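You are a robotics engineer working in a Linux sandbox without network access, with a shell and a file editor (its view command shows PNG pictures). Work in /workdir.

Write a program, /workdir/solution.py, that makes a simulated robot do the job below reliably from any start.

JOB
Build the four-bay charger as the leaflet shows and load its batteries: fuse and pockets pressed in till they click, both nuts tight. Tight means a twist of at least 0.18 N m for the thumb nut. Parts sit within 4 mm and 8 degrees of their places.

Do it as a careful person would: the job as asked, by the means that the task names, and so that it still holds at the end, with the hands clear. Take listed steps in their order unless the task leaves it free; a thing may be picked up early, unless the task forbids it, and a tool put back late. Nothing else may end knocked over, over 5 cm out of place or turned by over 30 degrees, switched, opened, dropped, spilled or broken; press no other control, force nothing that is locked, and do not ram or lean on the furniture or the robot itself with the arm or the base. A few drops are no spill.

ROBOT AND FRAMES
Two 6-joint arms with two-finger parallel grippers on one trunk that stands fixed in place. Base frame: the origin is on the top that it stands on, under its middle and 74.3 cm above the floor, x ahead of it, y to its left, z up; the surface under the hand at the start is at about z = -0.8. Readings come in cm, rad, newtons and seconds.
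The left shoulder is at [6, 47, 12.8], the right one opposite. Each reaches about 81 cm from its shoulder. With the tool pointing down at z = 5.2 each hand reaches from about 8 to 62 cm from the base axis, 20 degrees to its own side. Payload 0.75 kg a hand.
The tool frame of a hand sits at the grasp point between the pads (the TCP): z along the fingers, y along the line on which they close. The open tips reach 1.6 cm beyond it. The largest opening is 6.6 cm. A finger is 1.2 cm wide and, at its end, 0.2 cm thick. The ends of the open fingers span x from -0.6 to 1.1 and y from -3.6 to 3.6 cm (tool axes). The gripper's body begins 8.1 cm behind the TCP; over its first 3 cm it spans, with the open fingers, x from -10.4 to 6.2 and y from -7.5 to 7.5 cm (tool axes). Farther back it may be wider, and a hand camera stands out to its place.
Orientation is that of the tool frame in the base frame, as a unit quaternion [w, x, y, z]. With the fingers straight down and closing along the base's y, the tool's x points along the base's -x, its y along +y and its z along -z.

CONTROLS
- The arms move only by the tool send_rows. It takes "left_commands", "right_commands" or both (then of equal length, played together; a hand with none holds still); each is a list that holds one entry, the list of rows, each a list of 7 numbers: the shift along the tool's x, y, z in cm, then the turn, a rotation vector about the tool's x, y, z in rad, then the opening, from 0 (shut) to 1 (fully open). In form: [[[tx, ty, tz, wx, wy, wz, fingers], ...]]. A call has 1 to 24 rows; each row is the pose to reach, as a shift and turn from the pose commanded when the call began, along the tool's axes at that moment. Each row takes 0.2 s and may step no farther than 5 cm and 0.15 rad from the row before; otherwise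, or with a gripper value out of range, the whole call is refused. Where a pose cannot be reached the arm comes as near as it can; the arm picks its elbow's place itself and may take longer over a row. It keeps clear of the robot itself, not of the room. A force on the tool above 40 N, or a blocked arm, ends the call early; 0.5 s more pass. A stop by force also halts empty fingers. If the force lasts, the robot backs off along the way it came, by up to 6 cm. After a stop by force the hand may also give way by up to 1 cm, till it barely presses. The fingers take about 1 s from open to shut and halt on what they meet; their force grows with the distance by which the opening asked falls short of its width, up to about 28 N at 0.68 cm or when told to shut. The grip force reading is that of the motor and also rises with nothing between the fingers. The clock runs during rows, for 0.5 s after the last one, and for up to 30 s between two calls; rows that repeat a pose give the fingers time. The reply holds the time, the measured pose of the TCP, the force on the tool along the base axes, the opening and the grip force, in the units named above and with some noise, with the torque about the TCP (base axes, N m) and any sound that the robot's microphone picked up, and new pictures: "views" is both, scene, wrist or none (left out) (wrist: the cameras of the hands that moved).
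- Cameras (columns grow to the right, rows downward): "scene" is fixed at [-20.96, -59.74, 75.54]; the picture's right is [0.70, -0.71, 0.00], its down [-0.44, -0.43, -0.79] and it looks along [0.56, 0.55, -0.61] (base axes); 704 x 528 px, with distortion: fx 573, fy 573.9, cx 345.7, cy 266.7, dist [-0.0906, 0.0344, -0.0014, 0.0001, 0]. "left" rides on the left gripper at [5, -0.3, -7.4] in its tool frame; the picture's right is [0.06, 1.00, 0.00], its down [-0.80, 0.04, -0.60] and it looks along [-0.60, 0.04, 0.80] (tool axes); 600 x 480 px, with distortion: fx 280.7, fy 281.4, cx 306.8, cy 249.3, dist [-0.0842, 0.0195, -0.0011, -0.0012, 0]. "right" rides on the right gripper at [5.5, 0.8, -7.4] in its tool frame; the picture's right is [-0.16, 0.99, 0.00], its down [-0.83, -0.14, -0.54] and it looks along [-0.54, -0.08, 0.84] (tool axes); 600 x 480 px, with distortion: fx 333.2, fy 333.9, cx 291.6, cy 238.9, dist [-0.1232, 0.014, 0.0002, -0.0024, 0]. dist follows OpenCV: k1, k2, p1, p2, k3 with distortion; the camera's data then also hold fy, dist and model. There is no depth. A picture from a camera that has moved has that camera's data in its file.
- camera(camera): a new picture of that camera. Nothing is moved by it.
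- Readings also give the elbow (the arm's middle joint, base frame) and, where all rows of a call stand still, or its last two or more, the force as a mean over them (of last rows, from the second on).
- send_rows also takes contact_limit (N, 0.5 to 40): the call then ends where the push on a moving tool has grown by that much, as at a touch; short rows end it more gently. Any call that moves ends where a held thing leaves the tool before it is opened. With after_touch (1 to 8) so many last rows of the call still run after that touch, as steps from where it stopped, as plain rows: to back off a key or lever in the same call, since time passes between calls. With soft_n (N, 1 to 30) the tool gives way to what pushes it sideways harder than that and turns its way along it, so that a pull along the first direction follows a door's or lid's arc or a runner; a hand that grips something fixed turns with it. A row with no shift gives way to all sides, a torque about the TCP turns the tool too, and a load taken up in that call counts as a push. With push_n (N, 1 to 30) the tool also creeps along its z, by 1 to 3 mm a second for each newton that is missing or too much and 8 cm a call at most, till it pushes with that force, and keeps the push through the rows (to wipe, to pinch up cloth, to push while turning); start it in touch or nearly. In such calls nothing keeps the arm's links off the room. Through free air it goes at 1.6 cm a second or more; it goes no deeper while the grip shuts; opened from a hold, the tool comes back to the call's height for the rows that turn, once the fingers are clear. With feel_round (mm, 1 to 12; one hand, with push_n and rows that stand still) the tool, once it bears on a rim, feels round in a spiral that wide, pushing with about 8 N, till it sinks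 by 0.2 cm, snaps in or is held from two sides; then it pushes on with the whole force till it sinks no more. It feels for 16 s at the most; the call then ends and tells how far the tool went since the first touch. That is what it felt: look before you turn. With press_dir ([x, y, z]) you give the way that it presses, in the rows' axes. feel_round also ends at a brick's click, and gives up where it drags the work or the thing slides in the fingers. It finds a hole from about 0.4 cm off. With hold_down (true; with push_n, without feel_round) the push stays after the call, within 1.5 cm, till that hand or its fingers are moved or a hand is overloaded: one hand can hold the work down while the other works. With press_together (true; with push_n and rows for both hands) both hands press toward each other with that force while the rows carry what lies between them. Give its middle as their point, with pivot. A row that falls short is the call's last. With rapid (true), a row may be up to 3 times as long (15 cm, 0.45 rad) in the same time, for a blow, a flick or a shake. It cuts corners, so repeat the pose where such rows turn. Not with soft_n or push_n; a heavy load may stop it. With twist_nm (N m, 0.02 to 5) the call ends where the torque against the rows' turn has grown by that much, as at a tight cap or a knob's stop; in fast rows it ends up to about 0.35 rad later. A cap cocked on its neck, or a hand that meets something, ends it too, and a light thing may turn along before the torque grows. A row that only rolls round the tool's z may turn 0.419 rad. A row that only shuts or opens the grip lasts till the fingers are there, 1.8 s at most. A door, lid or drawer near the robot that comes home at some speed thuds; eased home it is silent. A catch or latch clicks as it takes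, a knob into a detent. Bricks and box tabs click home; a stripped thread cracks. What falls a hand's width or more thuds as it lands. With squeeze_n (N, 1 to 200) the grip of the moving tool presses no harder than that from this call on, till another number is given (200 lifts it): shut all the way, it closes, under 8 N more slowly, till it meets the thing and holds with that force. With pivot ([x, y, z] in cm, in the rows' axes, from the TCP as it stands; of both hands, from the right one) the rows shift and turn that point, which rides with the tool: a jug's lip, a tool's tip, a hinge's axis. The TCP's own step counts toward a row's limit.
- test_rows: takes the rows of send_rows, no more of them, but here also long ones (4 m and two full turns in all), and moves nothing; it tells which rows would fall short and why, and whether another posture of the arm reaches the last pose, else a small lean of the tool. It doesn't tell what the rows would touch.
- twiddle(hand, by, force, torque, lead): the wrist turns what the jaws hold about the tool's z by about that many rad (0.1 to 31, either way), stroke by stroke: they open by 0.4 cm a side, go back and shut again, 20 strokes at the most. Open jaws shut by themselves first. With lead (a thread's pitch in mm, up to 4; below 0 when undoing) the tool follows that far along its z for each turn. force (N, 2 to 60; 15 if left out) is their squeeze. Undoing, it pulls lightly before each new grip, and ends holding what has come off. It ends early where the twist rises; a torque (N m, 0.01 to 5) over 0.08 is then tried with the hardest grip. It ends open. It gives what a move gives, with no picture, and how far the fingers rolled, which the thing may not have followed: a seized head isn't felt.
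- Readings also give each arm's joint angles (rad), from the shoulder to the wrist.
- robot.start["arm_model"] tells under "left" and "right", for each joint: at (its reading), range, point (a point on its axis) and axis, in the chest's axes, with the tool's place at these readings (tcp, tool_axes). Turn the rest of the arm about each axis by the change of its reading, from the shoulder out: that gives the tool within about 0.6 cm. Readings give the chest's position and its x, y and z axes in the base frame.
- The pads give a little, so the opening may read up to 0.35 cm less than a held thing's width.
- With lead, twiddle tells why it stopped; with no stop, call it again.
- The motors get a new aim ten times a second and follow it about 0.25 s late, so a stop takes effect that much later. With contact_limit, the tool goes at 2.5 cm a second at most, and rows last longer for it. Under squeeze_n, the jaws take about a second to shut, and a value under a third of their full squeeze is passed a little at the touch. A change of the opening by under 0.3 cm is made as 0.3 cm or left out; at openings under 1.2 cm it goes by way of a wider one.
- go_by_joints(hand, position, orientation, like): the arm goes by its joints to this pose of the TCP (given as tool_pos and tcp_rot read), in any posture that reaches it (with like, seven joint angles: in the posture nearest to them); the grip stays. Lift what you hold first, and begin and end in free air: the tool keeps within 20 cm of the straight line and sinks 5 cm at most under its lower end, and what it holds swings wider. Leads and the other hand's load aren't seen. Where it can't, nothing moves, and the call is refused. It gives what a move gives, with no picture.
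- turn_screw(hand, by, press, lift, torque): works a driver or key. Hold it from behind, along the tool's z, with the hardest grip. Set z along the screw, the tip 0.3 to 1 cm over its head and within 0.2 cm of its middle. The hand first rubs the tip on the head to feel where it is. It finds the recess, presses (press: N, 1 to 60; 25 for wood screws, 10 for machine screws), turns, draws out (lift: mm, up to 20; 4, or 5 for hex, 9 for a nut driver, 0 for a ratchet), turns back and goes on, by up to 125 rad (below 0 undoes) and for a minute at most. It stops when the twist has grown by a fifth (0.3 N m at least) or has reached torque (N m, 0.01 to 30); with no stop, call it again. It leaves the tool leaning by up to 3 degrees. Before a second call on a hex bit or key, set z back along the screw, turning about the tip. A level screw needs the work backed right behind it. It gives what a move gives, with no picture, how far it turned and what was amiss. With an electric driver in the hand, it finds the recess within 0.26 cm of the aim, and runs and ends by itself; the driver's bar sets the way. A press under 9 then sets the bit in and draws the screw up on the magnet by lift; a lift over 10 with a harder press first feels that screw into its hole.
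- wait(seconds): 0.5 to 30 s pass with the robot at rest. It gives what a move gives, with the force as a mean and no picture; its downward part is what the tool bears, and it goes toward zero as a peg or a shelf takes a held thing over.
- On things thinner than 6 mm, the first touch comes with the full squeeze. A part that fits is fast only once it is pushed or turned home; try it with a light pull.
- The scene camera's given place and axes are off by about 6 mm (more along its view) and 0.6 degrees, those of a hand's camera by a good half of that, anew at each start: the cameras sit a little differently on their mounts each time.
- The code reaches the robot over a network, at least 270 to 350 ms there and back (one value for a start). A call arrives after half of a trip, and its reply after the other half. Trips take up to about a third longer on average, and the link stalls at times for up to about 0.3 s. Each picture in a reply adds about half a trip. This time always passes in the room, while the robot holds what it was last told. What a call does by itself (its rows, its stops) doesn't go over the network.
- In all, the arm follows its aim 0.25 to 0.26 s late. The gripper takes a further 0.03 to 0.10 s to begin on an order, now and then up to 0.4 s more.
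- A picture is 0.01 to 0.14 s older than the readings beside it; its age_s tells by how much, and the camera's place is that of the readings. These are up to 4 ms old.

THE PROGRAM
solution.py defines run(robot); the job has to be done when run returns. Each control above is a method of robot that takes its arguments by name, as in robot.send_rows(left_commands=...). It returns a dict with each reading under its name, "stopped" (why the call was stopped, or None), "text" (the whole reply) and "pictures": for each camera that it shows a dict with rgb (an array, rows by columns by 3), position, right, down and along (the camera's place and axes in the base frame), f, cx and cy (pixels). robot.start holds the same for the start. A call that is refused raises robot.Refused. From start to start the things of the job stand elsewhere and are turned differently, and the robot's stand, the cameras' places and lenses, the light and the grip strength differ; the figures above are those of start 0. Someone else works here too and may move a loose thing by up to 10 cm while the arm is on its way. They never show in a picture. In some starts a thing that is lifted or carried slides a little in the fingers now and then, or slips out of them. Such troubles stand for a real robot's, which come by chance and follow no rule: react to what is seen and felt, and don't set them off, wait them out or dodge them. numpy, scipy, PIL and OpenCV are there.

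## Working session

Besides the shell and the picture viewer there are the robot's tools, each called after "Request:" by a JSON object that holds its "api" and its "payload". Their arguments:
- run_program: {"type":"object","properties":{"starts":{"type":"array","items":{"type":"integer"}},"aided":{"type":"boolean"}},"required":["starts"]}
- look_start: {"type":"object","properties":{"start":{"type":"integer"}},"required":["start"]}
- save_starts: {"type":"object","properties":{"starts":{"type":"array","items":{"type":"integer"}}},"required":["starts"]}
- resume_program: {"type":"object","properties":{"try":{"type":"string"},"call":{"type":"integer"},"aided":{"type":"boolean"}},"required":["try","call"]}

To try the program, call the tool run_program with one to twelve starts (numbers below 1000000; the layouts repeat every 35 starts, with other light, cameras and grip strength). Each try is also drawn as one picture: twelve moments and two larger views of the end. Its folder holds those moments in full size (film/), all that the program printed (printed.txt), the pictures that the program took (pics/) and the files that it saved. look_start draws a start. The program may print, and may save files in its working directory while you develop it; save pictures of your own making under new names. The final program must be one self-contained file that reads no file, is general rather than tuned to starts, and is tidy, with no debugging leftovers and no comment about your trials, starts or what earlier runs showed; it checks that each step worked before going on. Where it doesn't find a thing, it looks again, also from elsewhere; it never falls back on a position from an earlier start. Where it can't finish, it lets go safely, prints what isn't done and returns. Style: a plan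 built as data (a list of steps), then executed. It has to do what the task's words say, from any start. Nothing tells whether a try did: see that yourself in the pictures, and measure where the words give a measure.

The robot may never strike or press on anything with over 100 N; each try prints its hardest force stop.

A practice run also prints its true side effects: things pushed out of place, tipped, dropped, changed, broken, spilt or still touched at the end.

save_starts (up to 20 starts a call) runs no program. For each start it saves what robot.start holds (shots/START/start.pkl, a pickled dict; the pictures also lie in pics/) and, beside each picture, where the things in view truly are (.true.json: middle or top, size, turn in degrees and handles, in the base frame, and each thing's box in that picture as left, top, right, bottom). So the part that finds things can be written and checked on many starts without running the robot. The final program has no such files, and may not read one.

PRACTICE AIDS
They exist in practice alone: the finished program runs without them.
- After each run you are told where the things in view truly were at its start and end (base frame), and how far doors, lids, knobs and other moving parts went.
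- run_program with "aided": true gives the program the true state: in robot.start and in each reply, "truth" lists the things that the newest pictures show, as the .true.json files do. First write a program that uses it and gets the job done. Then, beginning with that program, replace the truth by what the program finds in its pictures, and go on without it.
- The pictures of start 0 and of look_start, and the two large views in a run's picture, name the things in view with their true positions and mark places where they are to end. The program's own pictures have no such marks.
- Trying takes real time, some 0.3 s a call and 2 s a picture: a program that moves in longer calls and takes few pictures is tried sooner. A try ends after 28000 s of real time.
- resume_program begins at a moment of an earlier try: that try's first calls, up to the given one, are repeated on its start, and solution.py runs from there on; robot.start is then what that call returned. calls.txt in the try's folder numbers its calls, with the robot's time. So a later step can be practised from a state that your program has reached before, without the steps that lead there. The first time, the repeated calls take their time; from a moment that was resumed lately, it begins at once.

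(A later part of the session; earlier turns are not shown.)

```bash
cd /workdir; ls; ls src tools; cat src/h_views.py
```

```text
pics
runs
shots
solution.py
src
start0
tmp
tools
src:
a_geometry.py
b_models.py
c_vision.py
d_chain.py
e_belief.py
f_clutter.py
g_arm.py
h_views.py
i_detect.py
i_hunt.py
j_world.py
k_grips.py
l_survey.py
m_work.py
n_run.py

tools:
__pycache__
build.sh
calib.py
calls.py
ck.py
dev.py
e1.py
e_body.py
e_nut.py
ed.py
ev.sh
ex.py
fake.py
fr.py
full.py
kin_data.py
kin_fit.py
lg.sh
m_chassis.py
m_crop.py
m_finger.py
m_ortho.py
m_pack.py
m_parts.py
m_rack.py
mont.py
ov.py
q.py
q2.py
rec.py
replay.py
rp.py
sheet.py
shots.py
sm.sh
stub.sh
stubx.sh
sv.py
t_all.py
t_band.py
t_body.py
t_cal.py
t_ch.py
t_col.py
t_det.py
t_end.py
t_feas.py
t_fric.py
t_fu.py
t_hunt.py
t_lab.py
t_leaf.py
t_live.py
t_mark.py
t_mark2.py
t_plan.py
t_push.py
t_route.py
t_s2.py
t_seq.py
t_servo.py
t_sight.py
t_surv.py
t_sv.py
t_ter.py
t_top.py
t_up.py
t_wall.py
t_why.py
tnut.py
tr.py
tru.py
unused.py
x.py
z.py
zz.py
# --------------------------------------------------------------------------
# Choosing where to look from
# --------------------------------------------------------------------------

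def frames_along(directions, rolls):
    """Rotation matrices whose z axes are the given directions."""
    across = unit(np.cross(Y + 1e-6, directions))
    return np.stack([across, np.cross(directions, across), directions], -1) @ spins(2, rolls)


class Window:
    """The part of a hand camera's picture that its fingers leave free."""

    CELL = 6

    def __init__(self, arm, blockers):
        self.lens = arm.lens
        columns, rows = np.meshgrid(*(np.arange(self.CELL / 2, side, self.CELL) for side in self.lens.extent))
        self.rays = self.lens.rays(np.stack([columns, rows], -1))
        free = cast(blockers, self.rays.reshape(-1, 3))[3].reshape(rows.shape) < 0
        self.room = ndimage.distance_transform_edt(np.pad(free, 1))[1:-1, 1:-1].astype(np.float32) * self.CELL

    def margins(self, points):
        """How many pixels inside the free part the points (in the camera's frame) appear."""
        pixels = self.lens.project(points)
        cells = np.clip(pixels // self.CELL, 0, np.array(self.room.shape[::-1]) - 1).astype(int)
        shown = self.lens.holds(pixels) & (points[..., 2] > 0.5 * norm(points))
        return self.room[cells[..., 1], cells[..., 0]] * shown


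def viewpoints(arm, window, targets, distances, slant, clutter, count=1500):
    """Random joint angles, clear of the clutter, at which the camera has one of the targets in view."""
    random = arm.rig.random
    rays = random.choice(window.rays[window.room > 0.5 * window.room.max()], count)
    tilt, bearing = slant * np.sqrt(random.random(count)), random.uniform(0, 2 * math.pi, count)
    away = np.stack([np.sin(tilt) * np.cos(bearing), np.sin(tilt) * np.sin(bearing), np.cos(tilt)], 1)
    cameras = np.tile(np.eye(4), (count, 1, 1))
    cameras[:, :3, :3] = (frames_along(-away, random.uniform(0, 2 * math.pi, count))
                          @ np.swapaxes(frames_along(rays, np.zeros(count)), 1, 2))
    cameras[:, :3, 3] = random.choice(targets, count) + away * random.uniform(*distances, (count, 1))
    angles = arm.chain.solve(cameras @ inverse(arm.camera.local.value))
    outward = angles[:, 0] * np.sign(arm.chain.shoulder[1])
    angles = angles[(arm.chain.room(angles) > 0.15) & (np.abs(angles[:, 3]) < 1.5) & (outward < 1.0)]
    return angles[arm.gaps(angles, clutter) > 2.5]


def in_cameras(arm, angles, points):
    """The camera's places at the joint angles, and the points in its frames there."""
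    cameras = arm.chain.tool(angles) @ arm.camera.local.value
    return cameras[:, :3, 3], (points - cameras[:, None, :3, 3]) @ cameras[:, :3, :3]


def shortest_round(start, stops):
    """The stops in an order that keeps the way short."""
    way = [start, *stops]
    for _ in range(3):
        for first, last in itertools.combinations(range(1, len(way)), 2):
            other = way[:first] + way[first:last + 1][::-1] + way[last + 1:]
            way = min(way, other, key=lambda order: stride(np.array(order[:-1]), np.array(order[1:])).sum())
    return way[1:]


def covering_views(arm, window, points, distances, clutter, count):
    """Joint angles from which the points are seen from near by and from several sides."""
    angles = viewpoints(arm, window, points, distances, 40 * DEG, clutter, 2500)
    eyes, seen = in_cameras(arm, angles, points)
    sides = unit(eyes[:, None] - points)
    worth = (window.margins(seen) > 20) * np.minimum(distances[0] * 1.2 / norm(seen), 1) ** 2 * sides[..., 2] ** 2
    novelty, covered, chosen = np.ones_like(worth), np.zeros(len(points)), []
    for _ in range(min(count, len(angles))):
        best = np.argmax((worth * novelty) @ 0.4 ** covered)
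        covered += worth[best] * novelty[best]
        novelty = np.where(worth[best] > 0.3, np.minimum(novelty, norm(sides - sides[best]) / 0.5), novelty)
        chosen.append(angles[best])
    return shortest_round(arm.joints.true, chosen)


def side_views(arm, window, points, across, clutter, screens, count):
    """Joint angles from which the points are seen past the screens at a low angle, best along `across`."""
    middle = points.mean(0)
    spans = norm(points - middle).max() + np.array([(10, 22), (22, 42)])
    angles = np.vstack([viewpoints(arm, window, [middle], span, 70 * DEG, clutter) for span in spans])
    eyes, seen = in_cameras(arm, angles, points)
    lines = points + np.linspace(0.03, 0.9, 18)[:, None, None, None] * (eyes[:, None] - points)
    shown = (screens.gaps(dots(lines)) > 0).all(0) & (window.margins(seen) > 15)
    sides, chosen = unit(eyes - middle), []
    worth = shown.mean(1) * (0.5 * norm(sides[:, :2]) + np.abs(sides @ across)) / norm(eyes - middle)
    for _ in range(min(count, np.count_nonzero(worth))):
        chosen.append(angles[worth.argmax()])
        worth = worth * np.minimum(norm(sides - sides[worth.argmax()]), 1)
    return shortest_round(arm.joints.true, chosen)
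```

```bash
cd /workdir; cat src/d_chain.py; cat tools/stub.sh tools/build.sh tools/sm.sh tools/ed.py
```

```text
# --------------------------------------------------------------------------
# Arm kinematics
# --------------------------------------------------------------------------

def spins(axis, angles):
    """Rotation matrices about a coordinate axis, one for each angle."""
    first, second = (axis + 1) % 3, (axis + 2) % 3
    matrices = np.zeros((*np.shape(angles), 3, 3))
    matrices[..., axis, axis] = 1
    matrices[..., first, first] = matrices[..., second, second] = np.cos(angles)
    matrices[..., second, first] = np.sin(angles)
    matrices[..., first, second] = -np.sin(angles)
    return matrices


class Chain:
    """One arm: waist, shoulder, elbow, forearm roll, wrist bend and wrist roll.  Works on batches."""

    MOVING = [0, 1, 3, 4, 5, 6]

    def __init__(self, description, chest):
        points, axes, at, limits = (np.array(description[key])[self.MOVING]
                                    for key in ("point", "axis", "at", "range"))
        upper, fore, hand = points[2] - points[1], points[4] - points[2], description["tcp"] - points[4]
        self.shoulder = points[1] + chest
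        self.upper, self.fore, self.hand = norm(upper), norm(fore), norm(hand)
        self.signs = np.sign([axes[0] @ Z, 1, 1, axes[3] @ fore, 1, axes[5] @ hand])
        self.crook = math.atan2(np.cross(Z, upper) @ axes[1], upper[2]) - at[1]
        self.low, self.high = limits[:, 0] + 0.03, limits[:, 1] - 0.03
        self.low[2], self.low[4] = self.crook + 0.2, 0.25

    def links(self, q):
        """Elbow, wrist, axes of the forearm, axes after its roll, and the tool's pose."""
        waist = spins(2, q[..., 0])
        elbow = self.shoulder + self.upper * (waist @ spins(1, q[..., 1] + self.crook))[..., 2]
        fore = waist @ spins(1, q[..., 1] + q[..., 2])
        wrist = elbow + self.fore * fore[..., 2]
        rolled = fore @ spins(2, q[..., 3])
        tool = np.zeros((*q.shape[:-1], 4, 4))
        tool[..., :3, :3] = rolled @ spins(1, q[..., 4]) @ spins(2, q[..., 5])
        tool[..., :3, 3], tool[..., 3, 3] = wrist + self.hand * tool[..., :3, 2], 1
        return elbow, wrist, fore, rolled, tool

    def tool(self, q):
        return self.links(q)[-1]

    def solve(self, tool):
        """Joint angles for tool poses; out of reach, the arm is stretched."""
        wrist = tool[..., :3, 3] - self.hand * tool[..., :3, 2] - self.shoulder
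        bend = np.arccos(np.clip((norm(wrist) ** 2 - self.upper ** 2 - self.fore ** 2)
                                 / (2 * self.upper * self.fore), -1, 1))
        waist = np.arctan2(wrist[..., 1], wrist[..., 0])
        lean = (np.arctan2(norm(wrist[..., :2]), wrist[..., 2])
                - np.arctan2(self.fore * np.sin(bend), self.upper + self.fore * np.cos(bend)))
        rest = np.swapaxes(spins(2, waist) @ spins(1, lean + bend), -1, -2) @ tool[..., :3, :3]
        return np.stack([waist, lean - self.crook, bend + self.crook,
                         np.arctan2(rest[..., 1, 2], rest[..., 0, 2]), np.arccos(np.clip(rest[..., 2, 2], -1, 1)),
                         np.arctan2(rest[..., 2, 1], -rest[..., 2, 0])], -1)

    def room(self, q):
        """How far the joints are from their limits."""
        return np.minimum(q - self.low, self.high - q).min(-1)

    def axes(self, q):
        """A point on each joint's axis, the axes, and the tool's pose."""
        elbow, wrist, fore, rolled, tool = self.links(q)
        return (np.array([self.shoulder, self.shoulder, elbow, wrist, wrist, wrist]),
                np.array([Z, fore[:, 1], fore[:, 1], fore[:, 2], rolled[:, 1], tool[:3, 2]]), tool)

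    def jacobian(self, q):
        """The tool's shift and turn, in its own axes, for a turn of each joint."""
        points, axes, tool = self.axes(q)
        return np.hstack([np.cross(axes, tool[:3, 3] - points) @ tool[:3, :3], axes @ tool[:3, :3]]).T

    def torques(self, q, load):
        """Rough torques (N m) of the arm's weight and a load (kg) about the joints."""
        points, axes, tool = self.axes(q)
        masses = np.array([0.0, 0.8, 0.3, 0.4, 0.7, load])
        middles = np.array([points[0], 0.3 * points[1] + 0.7 * points[2], 0.65 * points[2] + 0.35 * points[3],
                            0.15 * points[2] + 0.85 * points[3], carry(tool, -9.5 * Z), tool[:3, 3]])
        levers = (np.cross(Z, middles[None] - points[:, None]) * axes[:, None]).sum(2)
        return np.triu(levers) @ masses * 0.0981


#!/bin/bash
# usage: stub.sh 'python args for tr.drive'
cat > /workdir/solution.py <<F
import os;os.environ['OMP_NUM_THREADS']='1'
import sys;sys.path.insert(0,'/workdir/tools')
import tr
def run(robot):tr.drive(robot,$1)
F
#!/bin/bash
cd /workdir; python - <<'F'
import glob,re
s='\n\n\n'.join(open(f).read().strip('\n') for f in sorted(glob.glob('src/*.py')))+'\n'
open('solution.py','w').write(s);compile(s,'solution.py','exec');print(len(s.split('\n')),'lines')
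F
#!/bin/bash
# sm.sh RUN from to: carries, drops and troubles only
grep -E "DROP|STEP|CARRY|!!|search|DRAG|INSIST|PIN" /workdir/runs/$1/log.txt | sed -E 's/ +/ /g; s/\[ /[/g; s/ \]/]/g; s/([0-9])\.([] ])/\1\2/g' | cut -c1-${W:-130} | awk -v a=${2:-0} -v b=${3:-99999} '$1>=a && $1<=b'
import glob
def sub(f,a,b,n=1):
    f=f if f.startswith('/') else '/workdir/'+f if '/' in f else glob.glob('/workdir/src/'+f+'*.py')[0]
    s=open(f).read();assert s.count(a)>=1,(f,a);assert n==0 or s.count(a)==1,('multiple',f,a);open(f,'w').write(s.replace(a,b))
```

```bash
cd /workdir; cat src/g_arm.py | head -330
```

```text
# --------------------------------------------------------------------------
# Moving an arm
# --------------------------------------------------------------------------

class Trouble(Exception):
    """Something did not go as planned."""


class Refusal(Trouble):
    """The robot did not take a call."""


FAULTS = (Trouble, ArithmeticError, LookupError, ValueError)    # the last three come from searches that find nothing
LEVERS = np.array([50, 50, 35, 22, 22, 12])         # cm that the hand goes for a radian of each joint
HOME = np.array([0.0, -0.5, 1.8, 0.0, 1.5, 0.0])    # the arm drawn in
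PINCH = np.array([0.28, 0.0, 1.35])                 # the point between the fingertips, in the tool's frame


def stride(first, second):
    """About how far (cm) the hand goes between two sets of joint angles."""
    return norm((second - first) * LEVERS)


def fingers_at(tool, width):
    return [Body(model, tool @ pose(side * width / 2 * Y)) for side, model in FINGERS.items()]


@dataclass(eq=False)
class View:
    """A hand camera's picture and how its arm stood."""
    picture: Picture
    arm: "Arm"
    angles: np.ndarray
    width: float
    load: float

    def __post_init__(self):
        self.picture.white = table_colour(self) if self.pose[2, 3] > 20 and not self.load else self.arm.white
        self.arm.white = 0.8 * self.arm.white + 0.2 * self.picture.white
        other = self.arm.rig.other(self.arm)
        self.other_fingers = fingers_at(other.tool.pose, other.width)

    def window(self):
        return Window(self.arm, self.fingers)

    @property
    def pose(self):
        joints = self.arm.joints
        return joints.chain.tool(joints.true_for(self.angles, self.load)) @ self.arm.camera.local.value

    @property
    def fingers(self):
        return self.arm.fingers_seen(self.width)


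class Arm:
    GIVE = np.array([0.0, 2.8, 2.6, 9.0, 6.0, 0.0]) * 1e-3    # rad by which a motor yields to 1 N m
    LEAD = np.array([2.4, 3.0, 7.3, 2.5, 3.3, 3.0]) * 1e-3    # rad by which an aim must lead to beat friction
    DRAG = np.array([0.0, 1.6, 0.0, 0.0, 0.0, 0.0]) * 1e-3    # and how much more for each N m borne
    SHAKE = np.array([8, 0, 20, 12, 12, 12]) * 1e-3           # rad of a shake that frees all joints but the shoulder
    WOBBLE = spread(0.04, 0.08)                               # what the model of the arm leaves unexplained
    BERTH = 2.0                                               # cm kept from everything on the way
    TOUCH = 12                                                # N upward on the tool, which friction does not mimic

    def __init__(self, rig, side):
        start, belief = rig.robot.start, rig.belief
        self.rig, self.side = rig, side
        self.chain = Chain(start["arm_model"][side], np.array(start["chest position"]))
        self.joints = Joints(belief, self.chain)
        self.tool = Frame(belief, self.joints, np.eye(4), self.WOBBLE)
        self.held = None
        self.read(start)
        self.lens = Picture(start["pictures"][side])
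        self.white = self.lens.white
        self.mount = inverse(self.chain.tool(self.joints.read)) @ self.lens.read_pose
        self.camera = Frame(belief, self.tool, self.mount, spread((0.35, 0.35, 0.7), 0.4))
        self.opening = self.width
        self.guess_aim()

    # ---- readings

    def stand(self, angles, load):
        moved = stride(angles, self.joints.read)
        if moved > 0.05:
            kept = 0.8 * math.exp(-moved / 15)
            self.tool.local.value = nudge(kept * between(np.eye(4), self.tool.local.value))
            self.rig.belief.forget(self.tool.local, (1 - kept ** 2) * self.WOBBLE, kept)
        self.joints.set(angles, load)

    def refined(self, angles, point, place):
        """The joint angles nearest to the given ones at which a point of the tool is at the place read."""
        return angles + np.linalg.pinv(self.shifts(angles, point)) @ (place - carry(self.chain.tool(angles), point))

    def read(self, reply):
        angles = np.array(reply[f"{self.side}_joint angles"])[Chain.MOVING] * self.chain.signs
        load = self.held.kind.mass if self.held else 0.0
        self.stand(self.refined(angles, 0 * X, reply[f"{self.side}_tool_pos"]), load)
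        self.width = reply[f"{self.side}_grip_width"]
        self.borne = reply[f"{self.side}_ft_force"][2] > self.TOUCH
        self.twist = -np.array(reply[f"{self.side}_wrist_torque"]) @ self.tool.pose[:3, 2]

    def guess_aim(self):
        """After a call that stopped or steered by itself, the motors' aim is only known roughly."""
        self.lead, self.trim, self.aim_age = np.zeros(6), np.zeros(6), math.inf
        self.aim = self.aim_for(self.joints.true)

    @property
    def aim_known(self):
        """Rows count from the last aim, so small errors add up from call to call."""
        return self.aim_age < 12

    def aim_for(self, true):
        """The joint angles to ask for, so that the arm comes to rest at `true`."""
        return self.joints.reading_for(true) - self.GIVE * self.chain.torques(true, self.joints.load) + self.trim

    @property
    def friction(self):
        return self.LEAD + self.DRAG * np.abs(self.joints.torques)

    def angles_for(self, tool):
        return self.chain.solve(tool @ inverse(self.tool.local.value))

    # ---- shape

    def fingers_seen(self, width):
        """The fingers, in the camera's frame."""
        return fingers_at(inverse(self.camera.local.value), width)

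    def palm_balls(self):
        return np.vstack([PALM_BALLS, [*carry(self.mount, -Z), 1.9]])

    def hand_balls(self, width):
        finger = FINGER_BALLS + (0, width / 2, 0, 0)
        return np.vstack([finger, finger * (1, -1, 1, 1), self.palm_balls()])

    def limb_balls(self, angles):
        """Balls along the upper arm (4), the forearm (7) and the wrist (2)."""
        elbow, wrist, _, _, tool = self.chain.links(angles)
        shoulder = np.broadcast_to(self.chain.shoulder, elbow.shape)
        middles = np.concatenate([np.linspace(shoulder, elbow, 7, axis=-2)[..., 3:, :],
                                  np.linspace(elbow, wrist, 9, axis=-2)[..., 1:, :],
                                  (wrist + 4.5 * tool[..., :3, 2])[..., None, :]], -2)
        radii = np.array([5.0] * 4 + [3.0] * 3 + [3.8] * 6)[:, None]
        return np.concatenate([middles, np.broadcast_to(radii, (*middles.shape[:-1], 1))], -1)

    def load_balls(self):
        """Points on what the hand holds, in the tool's frame."""
        if not self.held:
            return np.zeros((0, 4))
        return dots(carry(self.held.frame.local.value, self.held.kind.shell * self.rig.belief.size))

    def balls(self, angles):
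        return np.vstack([placed_balls(self.chain.tool(angles), self.hand_balls(self.width)), self.limb_balls(angles)])

    def gaps(self, angles, clutter, width=None, loaded=True):
        """For each set of joint angles, the arm's distance from the clutter and from itself."""
        hand = self.hand_balls(max(self.width, self.opening) if width is None else width)
        moved = placed_balls(self.chain.tool(angles), np.vstack([hand, self.load_balls()]) if loaded else hand)
        limbs = self.limb_balls(angles)
        own = ball_gaps(moved[..., 2 * len(FINGER_BALLS):len(hand), :], limbs[..., :10, :])
        return np.minimum(clutter.gaps(np.concatenate([moved, limbs], -2)).min(-1), own)

    # ---- motion

    def play(self, aims, **options):
        """Sends joint angles as rows; returns the last reply."""
        for first in range(0, len(aims), 24):
            some, origin = aims[first:first + 24], self.chain.tool(self.aim)
            fingers = float(np.clip(self.opening / FULL_OPENING, 0, 1))
            rows = [[*between(origin, tool).tolist(), fingers] for tool in self.chain.tool(np.array(some))]
            reply = self.rig.call("send_rows", **{f"{self.side}_commands": [rows]}, **options)
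            self.aim_age += 1
            for aim in some:
                self.aim, self.lead = aim, np.clip(self.lead + aim - self.aim, -self.friction, self.friction)
            if "out of reach" in reply["text"]:
                self.guess_aim()
                raise Trouble(f"the {self.side} arm does not get there")
            if reply["stopped"] or "push_n" in options:
                self.guess_aim()
                break
        return reply

    def may_reach(self, tool):
        """Asks the robot, which keeps its hands off its own body, whether it would take a pose."""
        origin, goal = self.chain.tool(self.aim), self.chain.tool(self.aim_for(self.angles_for(tool)))
        rows = [[*between(origin, shifted(goal, height * Z)).tolist(), 0.8] for height in (12, -0.4)]
        text = self.rig.call("test_rows", **{f"{self.side}_commands": [rows]})["text"]
        return "the other arm" in text or not re.search(r"no clear posture|\(row 2: the arm would meet", text)

    def rows_along(self, corners, pace):
        """Joint angles, one set for a row, from the present aim through the corners."""
        aims = [self.aim]
        for corner in corners:
            tools = self.chain.tool(np.linspace(aims[-1], corner, 9))
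            steps = 8 * np.array([between(first, second) for first, second in zip(tools, tools[1:])])
            count = int(max(norm(steps[:, :3]).max() / pace, norm(steps[:, 3:]).max() / 0.135)) + 1
            aims += list(np.linspace(aims[-1], corner, count + 1)[1:]) + [corner]
        return aims[1:-1]

    def renew_aim(self):
        """Tells the arm a whole pose again, so that its aim is known."""
        self.guess_aim()
        tool = self.chain.tool(self.aim)
        like = np.insert(self.aim * self.chain.signs, 2, 0.0)
        try:
            reply = self.rig.call("go_by_joints", hand=self.side, position=tool[:3, 3].tolist(), like=like.tolist(),
                                  orientation=np.roll(Rotation.from_matrix(tool[:3, :3]).as_quat(), 1).tolist())
            self.aim_age = math.inf if reply["stopped"] else 0
        except Refusal:
            pass

    def route(self, goal, clutter):
        """Corners of a clear way to the goal, from a roadmap whose edges are checked when needed."""
        ends, random = np.array([self.joints.true, goal]), self.rig.random
        allowed = self.gaps(ends, clutter) - 0.15

        def clear(angles):
            needed = np.minimum(self.BERTH, (allowed + 0.08 * stride(angles[:, None], ends)).min(1))
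            return self.gaps(angles, clutter) >= needed

        def passable(first, second):
            line = np.linspace(first, second, int(stride(first, second) / 1.5) + 3)
            return clear(line[1::4]).all() and clear(line).all()

        if passable(*ends):
            return [goal]
        for count, scatter in ((40, 1.0), (100, 6.0), (200, 14.0)):
            shares = np.clip(random.uniform(-0.4, 1.4, (count, 1)), 0, 1)
            tools = self.chain.tool(ends[0] + shares * (ends[1] - ends[0]))
            lifts = random.uniform(0.05, 1, (count, 1))
            tools[:, :3, 3] += lifts * (22 * Z + scatter * random.normal(size=(count, 3)))
            nodes = self.chain.solve(tools)
            nodes[::3, 3:] = (ends[0] + shares * (ends[1] - ends[0]))[::3, 3:]
            nodes[1::3, 3:5] += random.random((len(nodes[1::3]), 1)) * ((0, 1.3) - nodes[1::3, 3:5])
            nodes[::4, 1:3] += random.random((len(nodes[::4]), 1)) * (HOME[1:3] - nodes[::4, 1:3])
            nodes = np.clip(nodes, self.chain.low + 0.05, self.chain.high - 0.05)
            nodes = np.vstack([ends, nodes[clear(nodes)]])
            lengths, checked = stride(nodes[:, None], nodes) + 3, set()
            for _ in range(150):
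                before = dijkstra(lengths, indices=1, return_predecessors=True)[1]
                if before[0] < 0:
                    break
                way = [0]
                while way[-1] != 1:
                    way.append(before[way[-1]])
                for edge in zip(way, way[1:]):
                    if edge not in checked and not passable(*nodes[list(edge)]):
                        lengths[edge] = lengths[edge[::-1]] = 0
                        lengths[[node for node in edge if node > 1]] *= 1.15
                        break
                    checked.add(edge)
                else:
                    return list(nodes[way[1:]])
        raise Trouble(f"the {self.side} arm finds no clear way")

    def travel(self, goal, clutter):
        """Goes round the clutter to the given joint angles."""
        self.trim = np.zeros(6)
        for corner in self.route(goal, clutter):
            if not self.aim_known and self.gaps(self.joints.true, clutter) > 1.5:
                self.renew_aim()
            rows = self.rows_along([self.aim_for(corner)], 2.5 if self.held else 3.5)
            eased = rows[:-1] + [0.3 * ([self.aim] + rows)[-2] + 0.7 * rows[-1], rows[-1]]
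            reply = self.play(eased)
            if reply["stopped"] or stride(self.joints.true, corner) > 5:
                self.guess_aim()
                raise Trouble(f"the {self.side} arm was held up on its way ({reply['stopped']})")

    def glide(self, tool, pace=1.0, **options):
        """Moves the tool straight to a pose, leading each joint by what its friction takes."""
        here = self.tool.pose
        step = between(here, tool)
        count = int(max(norm(step[:3]) / pace, norm(step[3:]) / 0.08)) + 1
        course = self.angles_for(np.array([here @ nudge(step * k / count) for k in range(count + 1)]))
        course = np.clip(np.unwrap(course, axis=0), self.chain.low - 0.02, self.chain.high + 0.02)
        lead, aims = self.lead, []
        for before, angles in zip(course, course[1:]):
            lead = np.where(np.abs(angles - course[0]) > 1e-3, np.sign(angles - before) * self.friction, lead)
            aims.append(self.aim_for(angles) + lead)
        return self.play(self.rows_along(aims[:1], 4.0) + aims[1:], **options)

    def rise(self, clutter):
        """Goes up, or back along the fingers, as far as that is clear and within reach."""
        here = self.tool.pose
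        ways = [unit(Z - lean * here[:3, 2]) * far for far in (6, 3) for lean in ((0, 1) if self.held else (9, 1, 0))]
        for way in ways if here[2, 3] < 20 else ():
            course = self.angles_for(np.array([shifted(here, way * share) for share in np.linspace(0, 1, 7)]))
            gaps = self.gaps(course, clutter, loaded=False)
            if self.chain.room(course).min() > 0 and gaps.min() > min(gaps[0] - 0.1, 0.5):
                self.glide(shifted(here, way), 0.7)
                return

    def shifts(self, angles, point):
        """How a point of the tool moves in the base frame with each joint: 3 x 6."""
        return self.chain.tool(angles)[:3, :3] @ (adjoint(pose(-point)) @ self.chain.jacobian(angles))[:3]

    def poised(self, tool, point, height):
        """The joint angles from which the shoulder alone lowers the point by `height` and the tool into its pose."""
        angles = self.angles_for(tool)
        angles[1] += height / self.shifts(angles, point)[2, 1]
        return angles

    def astray(self, goal, point):
        """By how much (cm) the point would pass beside its goal if the shoulder alone went on."""
        shifts, miss = self.shifts(goal, point), goal - self.joints.true
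        way = shifts @ miss
        twist = (self.chain.axes(goal)[1].T @ miss)[2]
        return math.hypot(norm(way - shifts[:, 1] * way[2] / shifts[2, 1]), 2 * twist)

    def settle(self, goal, point, tolerance):
        """Lets the joints swing out about the goal, where friction would hold them short of it."""
        for count in range(10):
            if self.borne or self.astray(goal, point) < tolerance * (1 + 0.1 * count):
                break
            aim = self.aim_for(goal)
            self.play([aim - share * self.SHAKE for share in (1, -0.8, 0.64, -0.5, 0.4, -0.3, 0.2, -0.1, 0)])
            self.trim += (goal - self.joints.true) * (self.SHAKE > 0) / (1.5 + 0.5 * count)

    def dip(self, point, depth, stir=0.0):
        """Lowers the point by the shoulder alone, which keeps it in line; the wrist may stir it round meanwhile."""
        shifts = self.shifts(self.joints.true, point)
        shares = np.linspace(0, 1, 24 if stir else int(depth / 0.25) + 2)[:, None]
        aims = self.aim + (self.friction[1] - self.lead[1] - shares * depth / shifts[2, 1]) * np.eye(6)[1]
        if stir:
            swings = (stir / norm(shifts[:, 3:5].T) + self.LEAD[3:5]) * 2 * np.sqrt(shares * (1 - shares))
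            aims[:, 3:5] += swings * np.cos(8 * math.pi * shares + (0, QUARTER))
        self.play(list(aims))

    def touch_down(self):
```

```bash
cd /workdir; cat src/g_arm.py | tail -n +331; cat src/n_run.py
```

```text
        """Goes down in small steps till something bears the tool."""
        heights = [math.inf, math.inf, self.tool.pose[2, 3]]
        while heights[-1] < heights[-3] - 0.4 and not self.borne:
            self.dip(PINCH, 0.4)
            heights.append(self.tool.pose[2, 3])

    def roll(self, turn, **options):
        """Turns the last joint alone."""
        shares = np.linspace(0, 1, int(abs(turn) / 0.25) + 2)[1:, None]
        return self.play(list(self.aim + shares * turn * np.eye(6)[5]), **options)

    def free_rolls(self, angles, clutter):
        """The ends of the widest range, up to half a turn, through which the last joint can turn there."""
        rolled = np.tile(angles, (31, 1))
        rolled[:, 5] = np.linspace(self.chain.low[5] + 0.15, self.chain.high[5] - 0.15, len(rolled))
        gaps = clutter.gaps(placed_balls(self.chain.tool(rolled), self.palm_balls())).min(1)
        runs, _ = ndimage.label(gaps > gaps.max() - 1.5)
        first, last = rolled[runs == np.bincount(runs)[1:].argmax() + 1, 5][[0, -1]]
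        spare = max(last - first - 3.0, 0) / 2
        return first + spare, last - spare

    def bear(self, force, aims, **options):
        """Creeps straight down till the tool presses with that force, then relaxes."""
        self.play(list(aims), push_n=force, press_dir=(-self.tool.pose[2, :3]).tolist(), **options)
        self.renew_aim()

    def feel_round(self, force):
        self.bear(force, [self.aim] * 6, feel_round=3)

    def push(self, force, way=0 * X):
        """Presses, and may go a way meanwhile.  The rows make up for the joints' give, which would shove sideways."""
        rises = self.shifts(self.joints.true, PINCH)[2]
        give = -self.GIVE * rises * force / 100
        braced = shifted(self.chain.tool(self.aim + give), -rises @ give * Z)
        parts = np.linspace(0, way, 2 + int(3 * norm(way)))
        onward = self.chain.solve(np.array([shifted(braced, part) for part in parts]))
        self.bear(force, [*np.linspace(self.aim, onward[0], 5)[1:], *onward])

    def relax(self):
        """Aims at where the arm is, so that it presses on nothing."""
        self.play([self.aim_for(self.joints.true)])
        self.lead = np.zeros(6)

    def set_opening(self, opening):
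        """Moves the fingers.  Their jolt frees the joints, which would creep on if they were still led."""
        if stride(0, self.lead) > 0.3:
            self.play([self.aim - self.lead])
        self.opening = opening
        self.play([self.aim] * 2)

    def look(self):
        picture = Picture(self.rig.call("camera", camera=self.side)["pictures"][self.side])
        self.stand(self.refined(self.joints.read, self.mount[:3, 3], picture.read_pose[:3, 3]), self.joints.load)
        return View(picture, self, self.joints.read, self.width, self.joints.load)


class Rig:
    """The robot's two arms and the filter that they share."""

    def __init__(self, robot):
        self.robot, self.belief, self.random = robot, Belief(), np.random.default_rng(0)
        self.arms, self.clicks = [Arm(self, side) for side in ("left", "right")], 0

    def call(self, control, **arguments):
        try:
            reply = getattr(self.robot, control)(**arguments)
        except self.robot.Refused as refusal:
            raise Refusal(f"{control} was refused ({refusal})") from refusal
        self.clicks += bool(re.search(r"heard:.*(click|snap)", reply.get("text", "")))
        widths = [arm.width for arm in self.arms]
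        for arm in self.arms:
            if f"{arm.side}_joint angles" in reply:
                arm.read(reply)
        if any(arm.held and arm.width < before - 0.3 for arm, before in zip(self.arms, widths)):
            for arm in self.arms:
                arm.guess_aim()
            raise Trouble("it slipped in the fingers")
        return reply

    @property
    def free_arms(self):
        return [arm for arm in self.arms if not arm.held]

    def other(self, arm):
        return self.arms[arm is self.arms[0]]


# --------------------------------------------------------------------------
# Carrying out the plan
# --------------------------------------------------------------------------

ATTEMPTS = 3    # how often the plan is taken up, each time after a look round the bench


def tidy_up(lookout, fitting):
    """Sets down what a hand still holds, and takes both hands away."""
    for arm in sorted(lookout.rig.arms, key=lambda one: not one.held) * 3:
        try:
            if arm.held:
                fitting.lay_down()
            arm.rise(lookout.world.clutter(arm))
            lookout.park(arm)
        except FAULTS as trouble:
            print(f"While tidying up: {trouble}.")


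def run(robot):
    lookout, fitting, waiting = Lookout(World(Rig(robot))), None, list(PLAN)
    for _ in range(ATTEMPTS):
        look_round = lookout.review if lookout.world.terrain else lookout.survey
        try:
            look_round()
            while waiting:
                fitting = Fitting(lookout, waiting[0])
                fitting.run()
                waiting.pop(0)
        except FAULTS as trouble:
            print(f"Held up: {trouble}.")
        tidy_up(lookout, fitting)
        if not waiting:
            print("The charger is built and loaded.")
            return
    print(f"Not fitted: {', '.join(step.kind.name for step in waiting)}.")
```

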